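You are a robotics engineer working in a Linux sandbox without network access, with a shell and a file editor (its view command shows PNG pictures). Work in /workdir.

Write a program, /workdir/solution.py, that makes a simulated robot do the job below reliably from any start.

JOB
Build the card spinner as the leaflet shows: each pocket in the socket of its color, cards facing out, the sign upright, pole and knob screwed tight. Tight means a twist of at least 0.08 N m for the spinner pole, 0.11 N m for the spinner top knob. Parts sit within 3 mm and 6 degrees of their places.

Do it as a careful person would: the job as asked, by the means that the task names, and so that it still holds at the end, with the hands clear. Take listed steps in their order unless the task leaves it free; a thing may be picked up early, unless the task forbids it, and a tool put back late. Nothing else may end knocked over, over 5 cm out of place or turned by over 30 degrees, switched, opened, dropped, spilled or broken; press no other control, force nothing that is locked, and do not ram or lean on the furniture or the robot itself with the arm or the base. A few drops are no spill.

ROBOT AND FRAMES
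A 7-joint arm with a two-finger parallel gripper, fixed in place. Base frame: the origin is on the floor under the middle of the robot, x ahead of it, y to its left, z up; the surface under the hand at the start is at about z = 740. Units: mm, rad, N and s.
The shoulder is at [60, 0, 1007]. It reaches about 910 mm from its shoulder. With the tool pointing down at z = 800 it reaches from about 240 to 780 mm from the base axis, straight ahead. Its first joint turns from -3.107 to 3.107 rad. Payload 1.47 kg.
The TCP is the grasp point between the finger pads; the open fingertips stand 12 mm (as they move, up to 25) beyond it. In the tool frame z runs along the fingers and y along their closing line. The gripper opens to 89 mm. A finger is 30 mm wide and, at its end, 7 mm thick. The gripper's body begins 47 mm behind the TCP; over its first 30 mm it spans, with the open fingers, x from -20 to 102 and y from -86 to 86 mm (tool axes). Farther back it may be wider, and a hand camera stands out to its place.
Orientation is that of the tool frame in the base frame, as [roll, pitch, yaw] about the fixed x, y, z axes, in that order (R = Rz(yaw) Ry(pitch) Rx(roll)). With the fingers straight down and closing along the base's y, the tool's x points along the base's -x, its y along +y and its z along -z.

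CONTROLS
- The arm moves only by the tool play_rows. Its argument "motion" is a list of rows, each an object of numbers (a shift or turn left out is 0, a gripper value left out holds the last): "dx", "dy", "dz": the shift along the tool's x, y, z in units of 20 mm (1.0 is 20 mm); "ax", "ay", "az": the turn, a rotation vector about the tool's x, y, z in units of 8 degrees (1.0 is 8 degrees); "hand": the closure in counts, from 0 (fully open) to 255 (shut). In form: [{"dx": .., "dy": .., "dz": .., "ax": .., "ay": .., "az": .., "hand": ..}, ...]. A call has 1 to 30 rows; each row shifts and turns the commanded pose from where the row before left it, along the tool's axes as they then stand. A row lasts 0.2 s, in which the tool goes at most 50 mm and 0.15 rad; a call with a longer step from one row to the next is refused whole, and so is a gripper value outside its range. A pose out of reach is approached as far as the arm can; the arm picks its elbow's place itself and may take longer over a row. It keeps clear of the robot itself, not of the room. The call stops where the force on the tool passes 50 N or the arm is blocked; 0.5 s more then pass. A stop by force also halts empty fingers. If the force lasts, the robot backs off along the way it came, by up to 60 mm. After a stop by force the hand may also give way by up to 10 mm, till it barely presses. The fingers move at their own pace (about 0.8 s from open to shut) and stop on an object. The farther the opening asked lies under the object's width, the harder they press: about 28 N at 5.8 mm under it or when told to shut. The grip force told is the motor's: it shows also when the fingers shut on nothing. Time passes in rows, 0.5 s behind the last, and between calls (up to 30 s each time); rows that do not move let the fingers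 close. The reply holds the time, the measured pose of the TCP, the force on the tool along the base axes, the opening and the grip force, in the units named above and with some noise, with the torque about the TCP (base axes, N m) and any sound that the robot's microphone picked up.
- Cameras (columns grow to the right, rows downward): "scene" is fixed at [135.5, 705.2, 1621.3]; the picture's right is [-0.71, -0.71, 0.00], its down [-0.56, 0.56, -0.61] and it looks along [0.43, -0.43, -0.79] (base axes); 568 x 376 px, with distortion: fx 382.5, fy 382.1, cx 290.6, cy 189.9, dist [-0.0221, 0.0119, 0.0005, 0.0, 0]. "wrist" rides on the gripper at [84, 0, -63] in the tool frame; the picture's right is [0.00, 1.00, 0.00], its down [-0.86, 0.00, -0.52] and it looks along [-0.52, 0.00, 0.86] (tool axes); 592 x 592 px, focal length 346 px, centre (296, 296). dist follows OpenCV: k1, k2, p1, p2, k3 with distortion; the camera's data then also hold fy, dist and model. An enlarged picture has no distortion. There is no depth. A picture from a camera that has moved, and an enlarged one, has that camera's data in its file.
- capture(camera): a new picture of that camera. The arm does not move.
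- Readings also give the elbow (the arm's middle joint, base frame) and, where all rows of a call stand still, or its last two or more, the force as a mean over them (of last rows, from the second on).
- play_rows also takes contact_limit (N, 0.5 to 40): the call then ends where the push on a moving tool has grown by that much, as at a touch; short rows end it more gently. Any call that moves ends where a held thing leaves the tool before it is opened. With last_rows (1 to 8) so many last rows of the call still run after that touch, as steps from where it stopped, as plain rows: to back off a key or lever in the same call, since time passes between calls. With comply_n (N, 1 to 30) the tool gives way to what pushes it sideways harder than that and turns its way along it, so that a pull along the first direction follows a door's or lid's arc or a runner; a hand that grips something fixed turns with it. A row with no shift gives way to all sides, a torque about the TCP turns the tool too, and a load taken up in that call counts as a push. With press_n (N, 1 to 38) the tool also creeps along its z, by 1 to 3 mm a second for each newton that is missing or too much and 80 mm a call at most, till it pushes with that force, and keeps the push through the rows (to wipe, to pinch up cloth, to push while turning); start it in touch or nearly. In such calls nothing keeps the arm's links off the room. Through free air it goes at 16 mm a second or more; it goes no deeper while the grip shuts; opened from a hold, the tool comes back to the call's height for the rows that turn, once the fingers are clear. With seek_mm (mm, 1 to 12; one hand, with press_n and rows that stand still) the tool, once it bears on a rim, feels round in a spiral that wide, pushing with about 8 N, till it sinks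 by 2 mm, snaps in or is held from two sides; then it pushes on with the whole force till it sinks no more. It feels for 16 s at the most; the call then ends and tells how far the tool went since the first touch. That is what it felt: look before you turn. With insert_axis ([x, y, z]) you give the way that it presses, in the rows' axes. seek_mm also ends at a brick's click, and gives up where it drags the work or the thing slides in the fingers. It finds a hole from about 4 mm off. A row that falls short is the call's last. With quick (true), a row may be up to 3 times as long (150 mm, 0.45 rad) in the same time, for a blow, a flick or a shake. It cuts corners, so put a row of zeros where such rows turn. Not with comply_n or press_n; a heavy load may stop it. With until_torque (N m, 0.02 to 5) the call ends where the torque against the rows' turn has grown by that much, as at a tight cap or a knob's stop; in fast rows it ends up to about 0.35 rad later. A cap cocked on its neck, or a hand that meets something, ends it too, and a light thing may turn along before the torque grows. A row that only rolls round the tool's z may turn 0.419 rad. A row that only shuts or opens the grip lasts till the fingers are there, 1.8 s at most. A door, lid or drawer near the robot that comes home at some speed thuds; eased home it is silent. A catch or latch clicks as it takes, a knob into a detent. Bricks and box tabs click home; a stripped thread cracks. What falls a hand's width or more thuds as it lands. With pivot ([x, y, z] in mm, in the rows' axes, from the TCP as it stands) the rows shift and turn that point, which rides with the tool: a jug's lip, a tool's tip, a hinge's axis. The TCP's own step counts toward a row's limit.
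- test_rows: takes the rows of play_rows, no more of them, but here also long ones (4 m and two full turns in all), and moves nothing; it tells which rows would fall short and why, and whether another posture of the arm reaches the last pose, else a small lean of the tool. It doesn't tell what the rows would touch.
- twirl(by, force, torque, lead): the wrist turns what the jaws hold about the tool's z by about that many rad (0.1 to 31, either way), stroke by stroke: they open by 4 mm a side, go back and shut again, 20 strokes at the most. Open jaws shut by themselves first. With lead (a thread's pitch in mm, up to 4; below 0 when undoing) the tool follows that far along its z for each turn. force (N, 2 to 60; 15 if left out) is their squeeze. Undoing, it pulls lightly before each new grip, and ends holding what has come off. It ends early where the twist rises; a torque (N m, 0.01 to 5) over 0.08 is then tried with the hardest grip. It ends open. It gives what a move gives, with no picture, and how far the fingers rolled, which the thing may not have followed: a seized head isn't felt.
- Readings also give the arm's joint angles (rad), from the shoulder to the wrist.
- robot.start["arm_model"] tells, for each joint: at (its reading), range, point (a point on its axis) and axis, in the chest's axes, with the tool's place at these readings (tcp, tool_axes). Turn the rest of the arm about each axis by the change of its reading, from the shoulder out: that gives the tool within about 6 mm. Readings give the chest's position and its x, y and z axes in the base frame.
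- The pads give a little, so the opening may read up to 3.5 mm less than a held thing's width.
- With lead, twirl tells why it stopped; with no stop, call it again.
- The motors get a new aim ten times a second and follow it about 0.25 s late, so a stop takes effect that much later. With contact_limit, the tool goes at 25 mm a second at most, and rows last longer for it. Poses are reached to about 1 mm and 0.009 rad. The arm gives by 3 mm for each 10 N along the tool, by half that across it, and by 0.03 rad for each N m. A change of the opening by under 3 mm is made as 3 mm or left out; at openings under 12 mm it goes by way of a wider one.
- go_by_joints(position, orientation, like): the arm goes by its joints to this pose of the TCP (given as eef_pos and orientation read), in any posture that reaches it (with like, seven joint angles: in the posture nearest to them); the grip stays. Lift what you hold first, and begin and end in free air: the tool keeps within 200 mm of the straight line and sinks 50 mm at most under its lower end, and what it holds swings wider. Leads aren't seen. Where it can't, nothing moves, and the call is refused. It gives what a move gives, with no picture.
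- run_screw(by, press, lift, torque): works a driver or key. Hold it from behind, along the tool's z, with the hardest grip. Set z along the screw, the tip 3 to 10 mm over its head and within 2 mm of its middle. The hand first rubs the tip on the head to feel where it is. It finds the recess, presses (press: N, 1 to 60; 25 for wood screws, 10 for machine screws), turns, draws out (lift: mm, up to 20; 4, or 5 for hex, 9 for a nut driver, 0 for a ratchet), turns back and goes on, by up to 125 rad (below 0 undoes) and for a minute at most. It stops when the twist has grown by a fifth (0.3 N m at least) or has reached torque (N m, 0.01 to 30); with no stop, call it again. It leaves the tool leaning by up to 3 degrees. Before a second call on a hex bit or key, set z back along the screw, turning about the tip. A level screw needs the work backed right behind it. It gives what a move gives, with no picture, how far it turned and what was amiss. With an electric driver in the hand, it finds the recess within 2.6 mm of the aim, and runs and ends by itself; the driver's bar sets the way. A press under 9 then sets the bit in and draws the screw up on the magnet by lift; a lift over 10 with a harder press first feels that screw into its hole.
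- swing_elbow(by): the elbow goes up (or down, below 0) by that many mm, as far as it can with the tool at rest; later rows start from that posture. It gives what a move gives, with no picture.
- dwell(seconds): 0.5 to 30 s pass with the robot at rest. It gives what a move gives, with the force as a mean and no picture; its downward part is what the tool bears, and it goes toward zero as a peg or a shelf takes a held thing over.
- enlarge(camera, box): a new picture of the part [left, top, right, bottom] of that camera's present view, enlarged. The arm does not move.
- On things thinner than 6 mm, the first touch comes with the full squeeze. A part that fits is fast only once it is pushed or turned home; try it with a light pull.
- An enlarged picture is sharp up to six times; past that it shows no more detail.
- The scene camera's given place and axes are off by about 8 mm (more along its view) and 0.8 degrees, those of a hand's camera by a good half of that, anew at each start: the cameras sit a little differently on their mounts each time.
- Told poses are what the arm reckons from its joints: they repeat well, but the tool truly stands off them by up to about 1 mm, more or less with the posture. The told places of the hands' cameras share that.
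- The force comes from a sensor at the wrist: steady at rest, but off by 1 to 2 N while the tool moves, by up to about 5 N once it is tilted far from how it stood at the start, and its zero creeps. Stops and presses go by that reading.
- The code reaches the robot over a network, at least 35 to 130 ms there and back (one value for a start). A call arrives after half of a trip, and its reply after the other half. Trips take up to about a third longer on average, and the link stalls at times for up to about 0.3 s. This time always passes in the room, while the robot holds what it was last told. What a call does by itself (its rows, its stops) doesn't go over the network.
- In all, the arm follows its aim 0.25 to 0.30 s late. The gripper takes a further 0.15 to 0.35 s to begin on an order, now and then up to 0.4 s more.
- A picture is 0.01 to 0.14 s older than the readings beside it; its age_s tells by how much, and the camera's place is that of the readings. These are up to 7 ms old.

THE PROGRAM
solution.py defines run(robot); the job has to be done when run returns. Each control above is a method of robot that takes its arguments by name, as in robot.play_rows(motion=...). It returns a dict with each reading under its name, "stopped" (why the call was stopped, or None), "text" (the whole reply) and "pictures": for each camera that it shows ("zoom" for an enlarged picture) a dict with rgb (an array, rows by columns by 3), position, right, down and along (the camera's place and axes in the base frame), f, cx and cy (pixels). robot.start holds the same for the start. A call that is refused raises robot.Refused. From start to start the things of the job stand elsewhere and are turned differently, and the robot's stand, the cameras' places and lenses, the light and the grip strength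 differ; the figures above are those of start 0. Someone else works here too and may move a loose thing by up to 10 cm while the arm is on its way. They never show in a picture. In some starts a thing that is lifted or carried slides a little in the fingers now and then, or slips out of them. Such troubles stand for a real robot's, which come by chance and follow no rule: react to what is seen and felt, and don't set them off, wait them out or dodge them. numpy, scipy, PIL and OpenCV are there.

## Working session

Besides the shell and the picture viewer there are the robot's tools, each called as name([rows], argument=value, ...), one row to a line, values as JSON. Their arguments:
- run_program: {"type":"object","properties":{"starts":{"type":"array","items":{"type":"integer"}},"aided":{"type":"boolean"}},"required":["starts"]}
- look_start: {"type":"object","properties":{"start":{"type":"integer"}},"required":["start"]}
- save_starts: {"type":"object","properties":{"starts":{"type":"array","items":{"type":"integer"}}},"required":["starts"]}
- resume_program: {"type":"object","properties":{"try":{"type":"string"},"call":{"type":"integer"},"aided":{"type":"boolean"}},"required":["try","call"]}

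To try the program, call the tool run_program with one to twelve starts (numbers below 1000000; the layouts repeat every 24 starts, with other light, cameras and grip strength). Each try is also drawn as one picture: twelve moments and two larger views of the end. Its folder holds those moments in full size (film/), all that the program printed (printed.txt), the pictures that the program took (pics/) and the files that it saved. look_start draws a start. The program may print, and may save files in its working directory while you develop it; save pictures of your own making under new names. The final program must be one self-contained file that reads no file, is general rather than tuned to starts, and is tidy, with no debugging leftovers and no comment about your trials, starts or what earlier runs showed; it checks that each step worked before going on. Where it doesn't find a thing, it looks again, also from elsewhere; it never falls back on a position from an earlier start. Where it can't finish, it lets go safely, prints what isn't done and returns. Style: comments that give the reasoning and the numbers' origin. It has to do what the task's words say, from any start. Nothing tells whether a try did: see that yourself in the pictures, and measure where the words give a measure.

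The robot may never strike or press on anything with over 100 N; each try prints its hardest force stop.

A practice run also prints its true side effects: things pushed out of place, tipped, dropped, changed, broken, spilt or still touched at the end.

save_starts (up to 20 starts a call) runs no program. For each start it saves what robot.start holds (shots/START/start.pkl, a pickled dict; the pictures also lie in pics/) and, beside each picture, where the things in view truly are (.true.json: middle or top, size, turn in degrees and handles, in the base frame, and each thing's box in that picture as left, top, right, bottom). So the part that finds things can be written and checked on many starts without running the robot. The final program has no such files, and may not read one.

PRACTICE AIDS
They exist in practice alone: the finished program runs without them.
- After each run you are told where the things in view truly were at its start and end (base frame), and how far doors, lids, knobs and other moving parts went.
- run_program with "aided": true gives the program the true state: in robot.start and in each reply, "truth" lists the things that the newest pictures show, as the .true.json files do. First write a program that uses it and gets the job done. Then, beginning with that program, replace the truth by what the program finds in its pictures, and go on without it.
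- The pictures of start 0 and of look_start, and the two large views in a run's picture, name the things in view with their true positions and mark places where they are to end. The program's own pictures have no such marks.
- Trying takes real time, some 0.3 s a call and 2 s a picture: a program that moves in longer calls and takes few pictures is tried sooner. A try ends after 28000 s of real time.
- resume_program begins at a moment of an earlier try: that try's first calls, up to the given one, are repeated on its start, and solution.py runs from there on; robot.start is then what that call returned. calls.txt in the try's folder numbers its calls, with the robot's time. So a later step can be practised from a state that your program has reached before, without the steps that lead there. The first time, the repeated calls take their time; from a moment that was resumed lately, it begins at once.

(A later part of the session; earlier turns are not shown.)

View /tmp/ends_s.png

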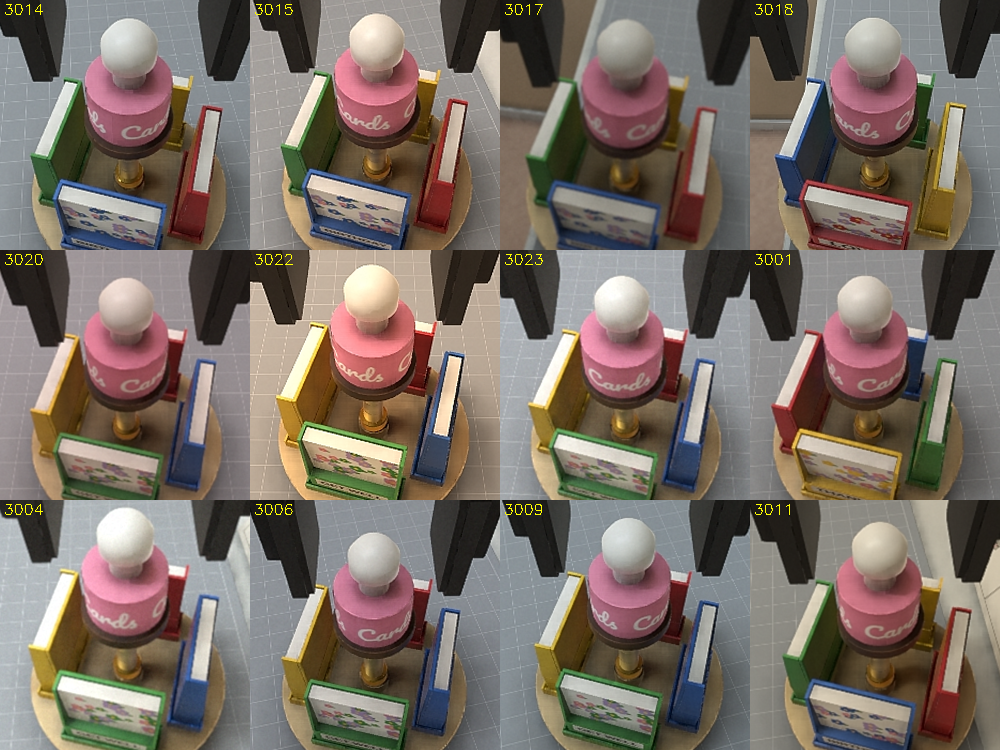

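View /tmp/miss.png

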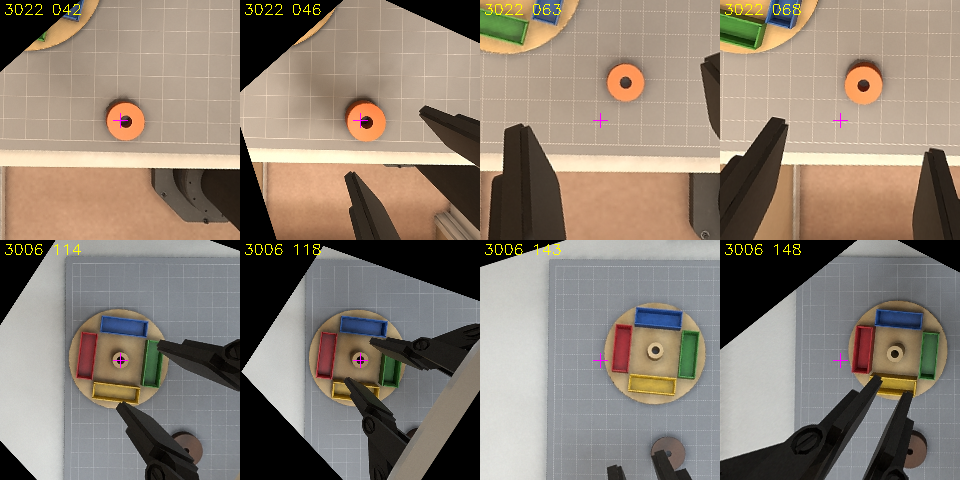

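```bash
cd /workdir && md5sum solution.py dev/final_v2.py && python3 -m py_compile solution.py && echo compiled && grep -nE "open\(|truth|pickle|imwrite|np\.load|np\.save" solution.py | head
```

```text
cd4ef0119d4668ccbc88df2560f6af1f  solution.py
cd4ef0119d4668ccbc88df2560f6af1f  dev/final_v2.py
compiled
```

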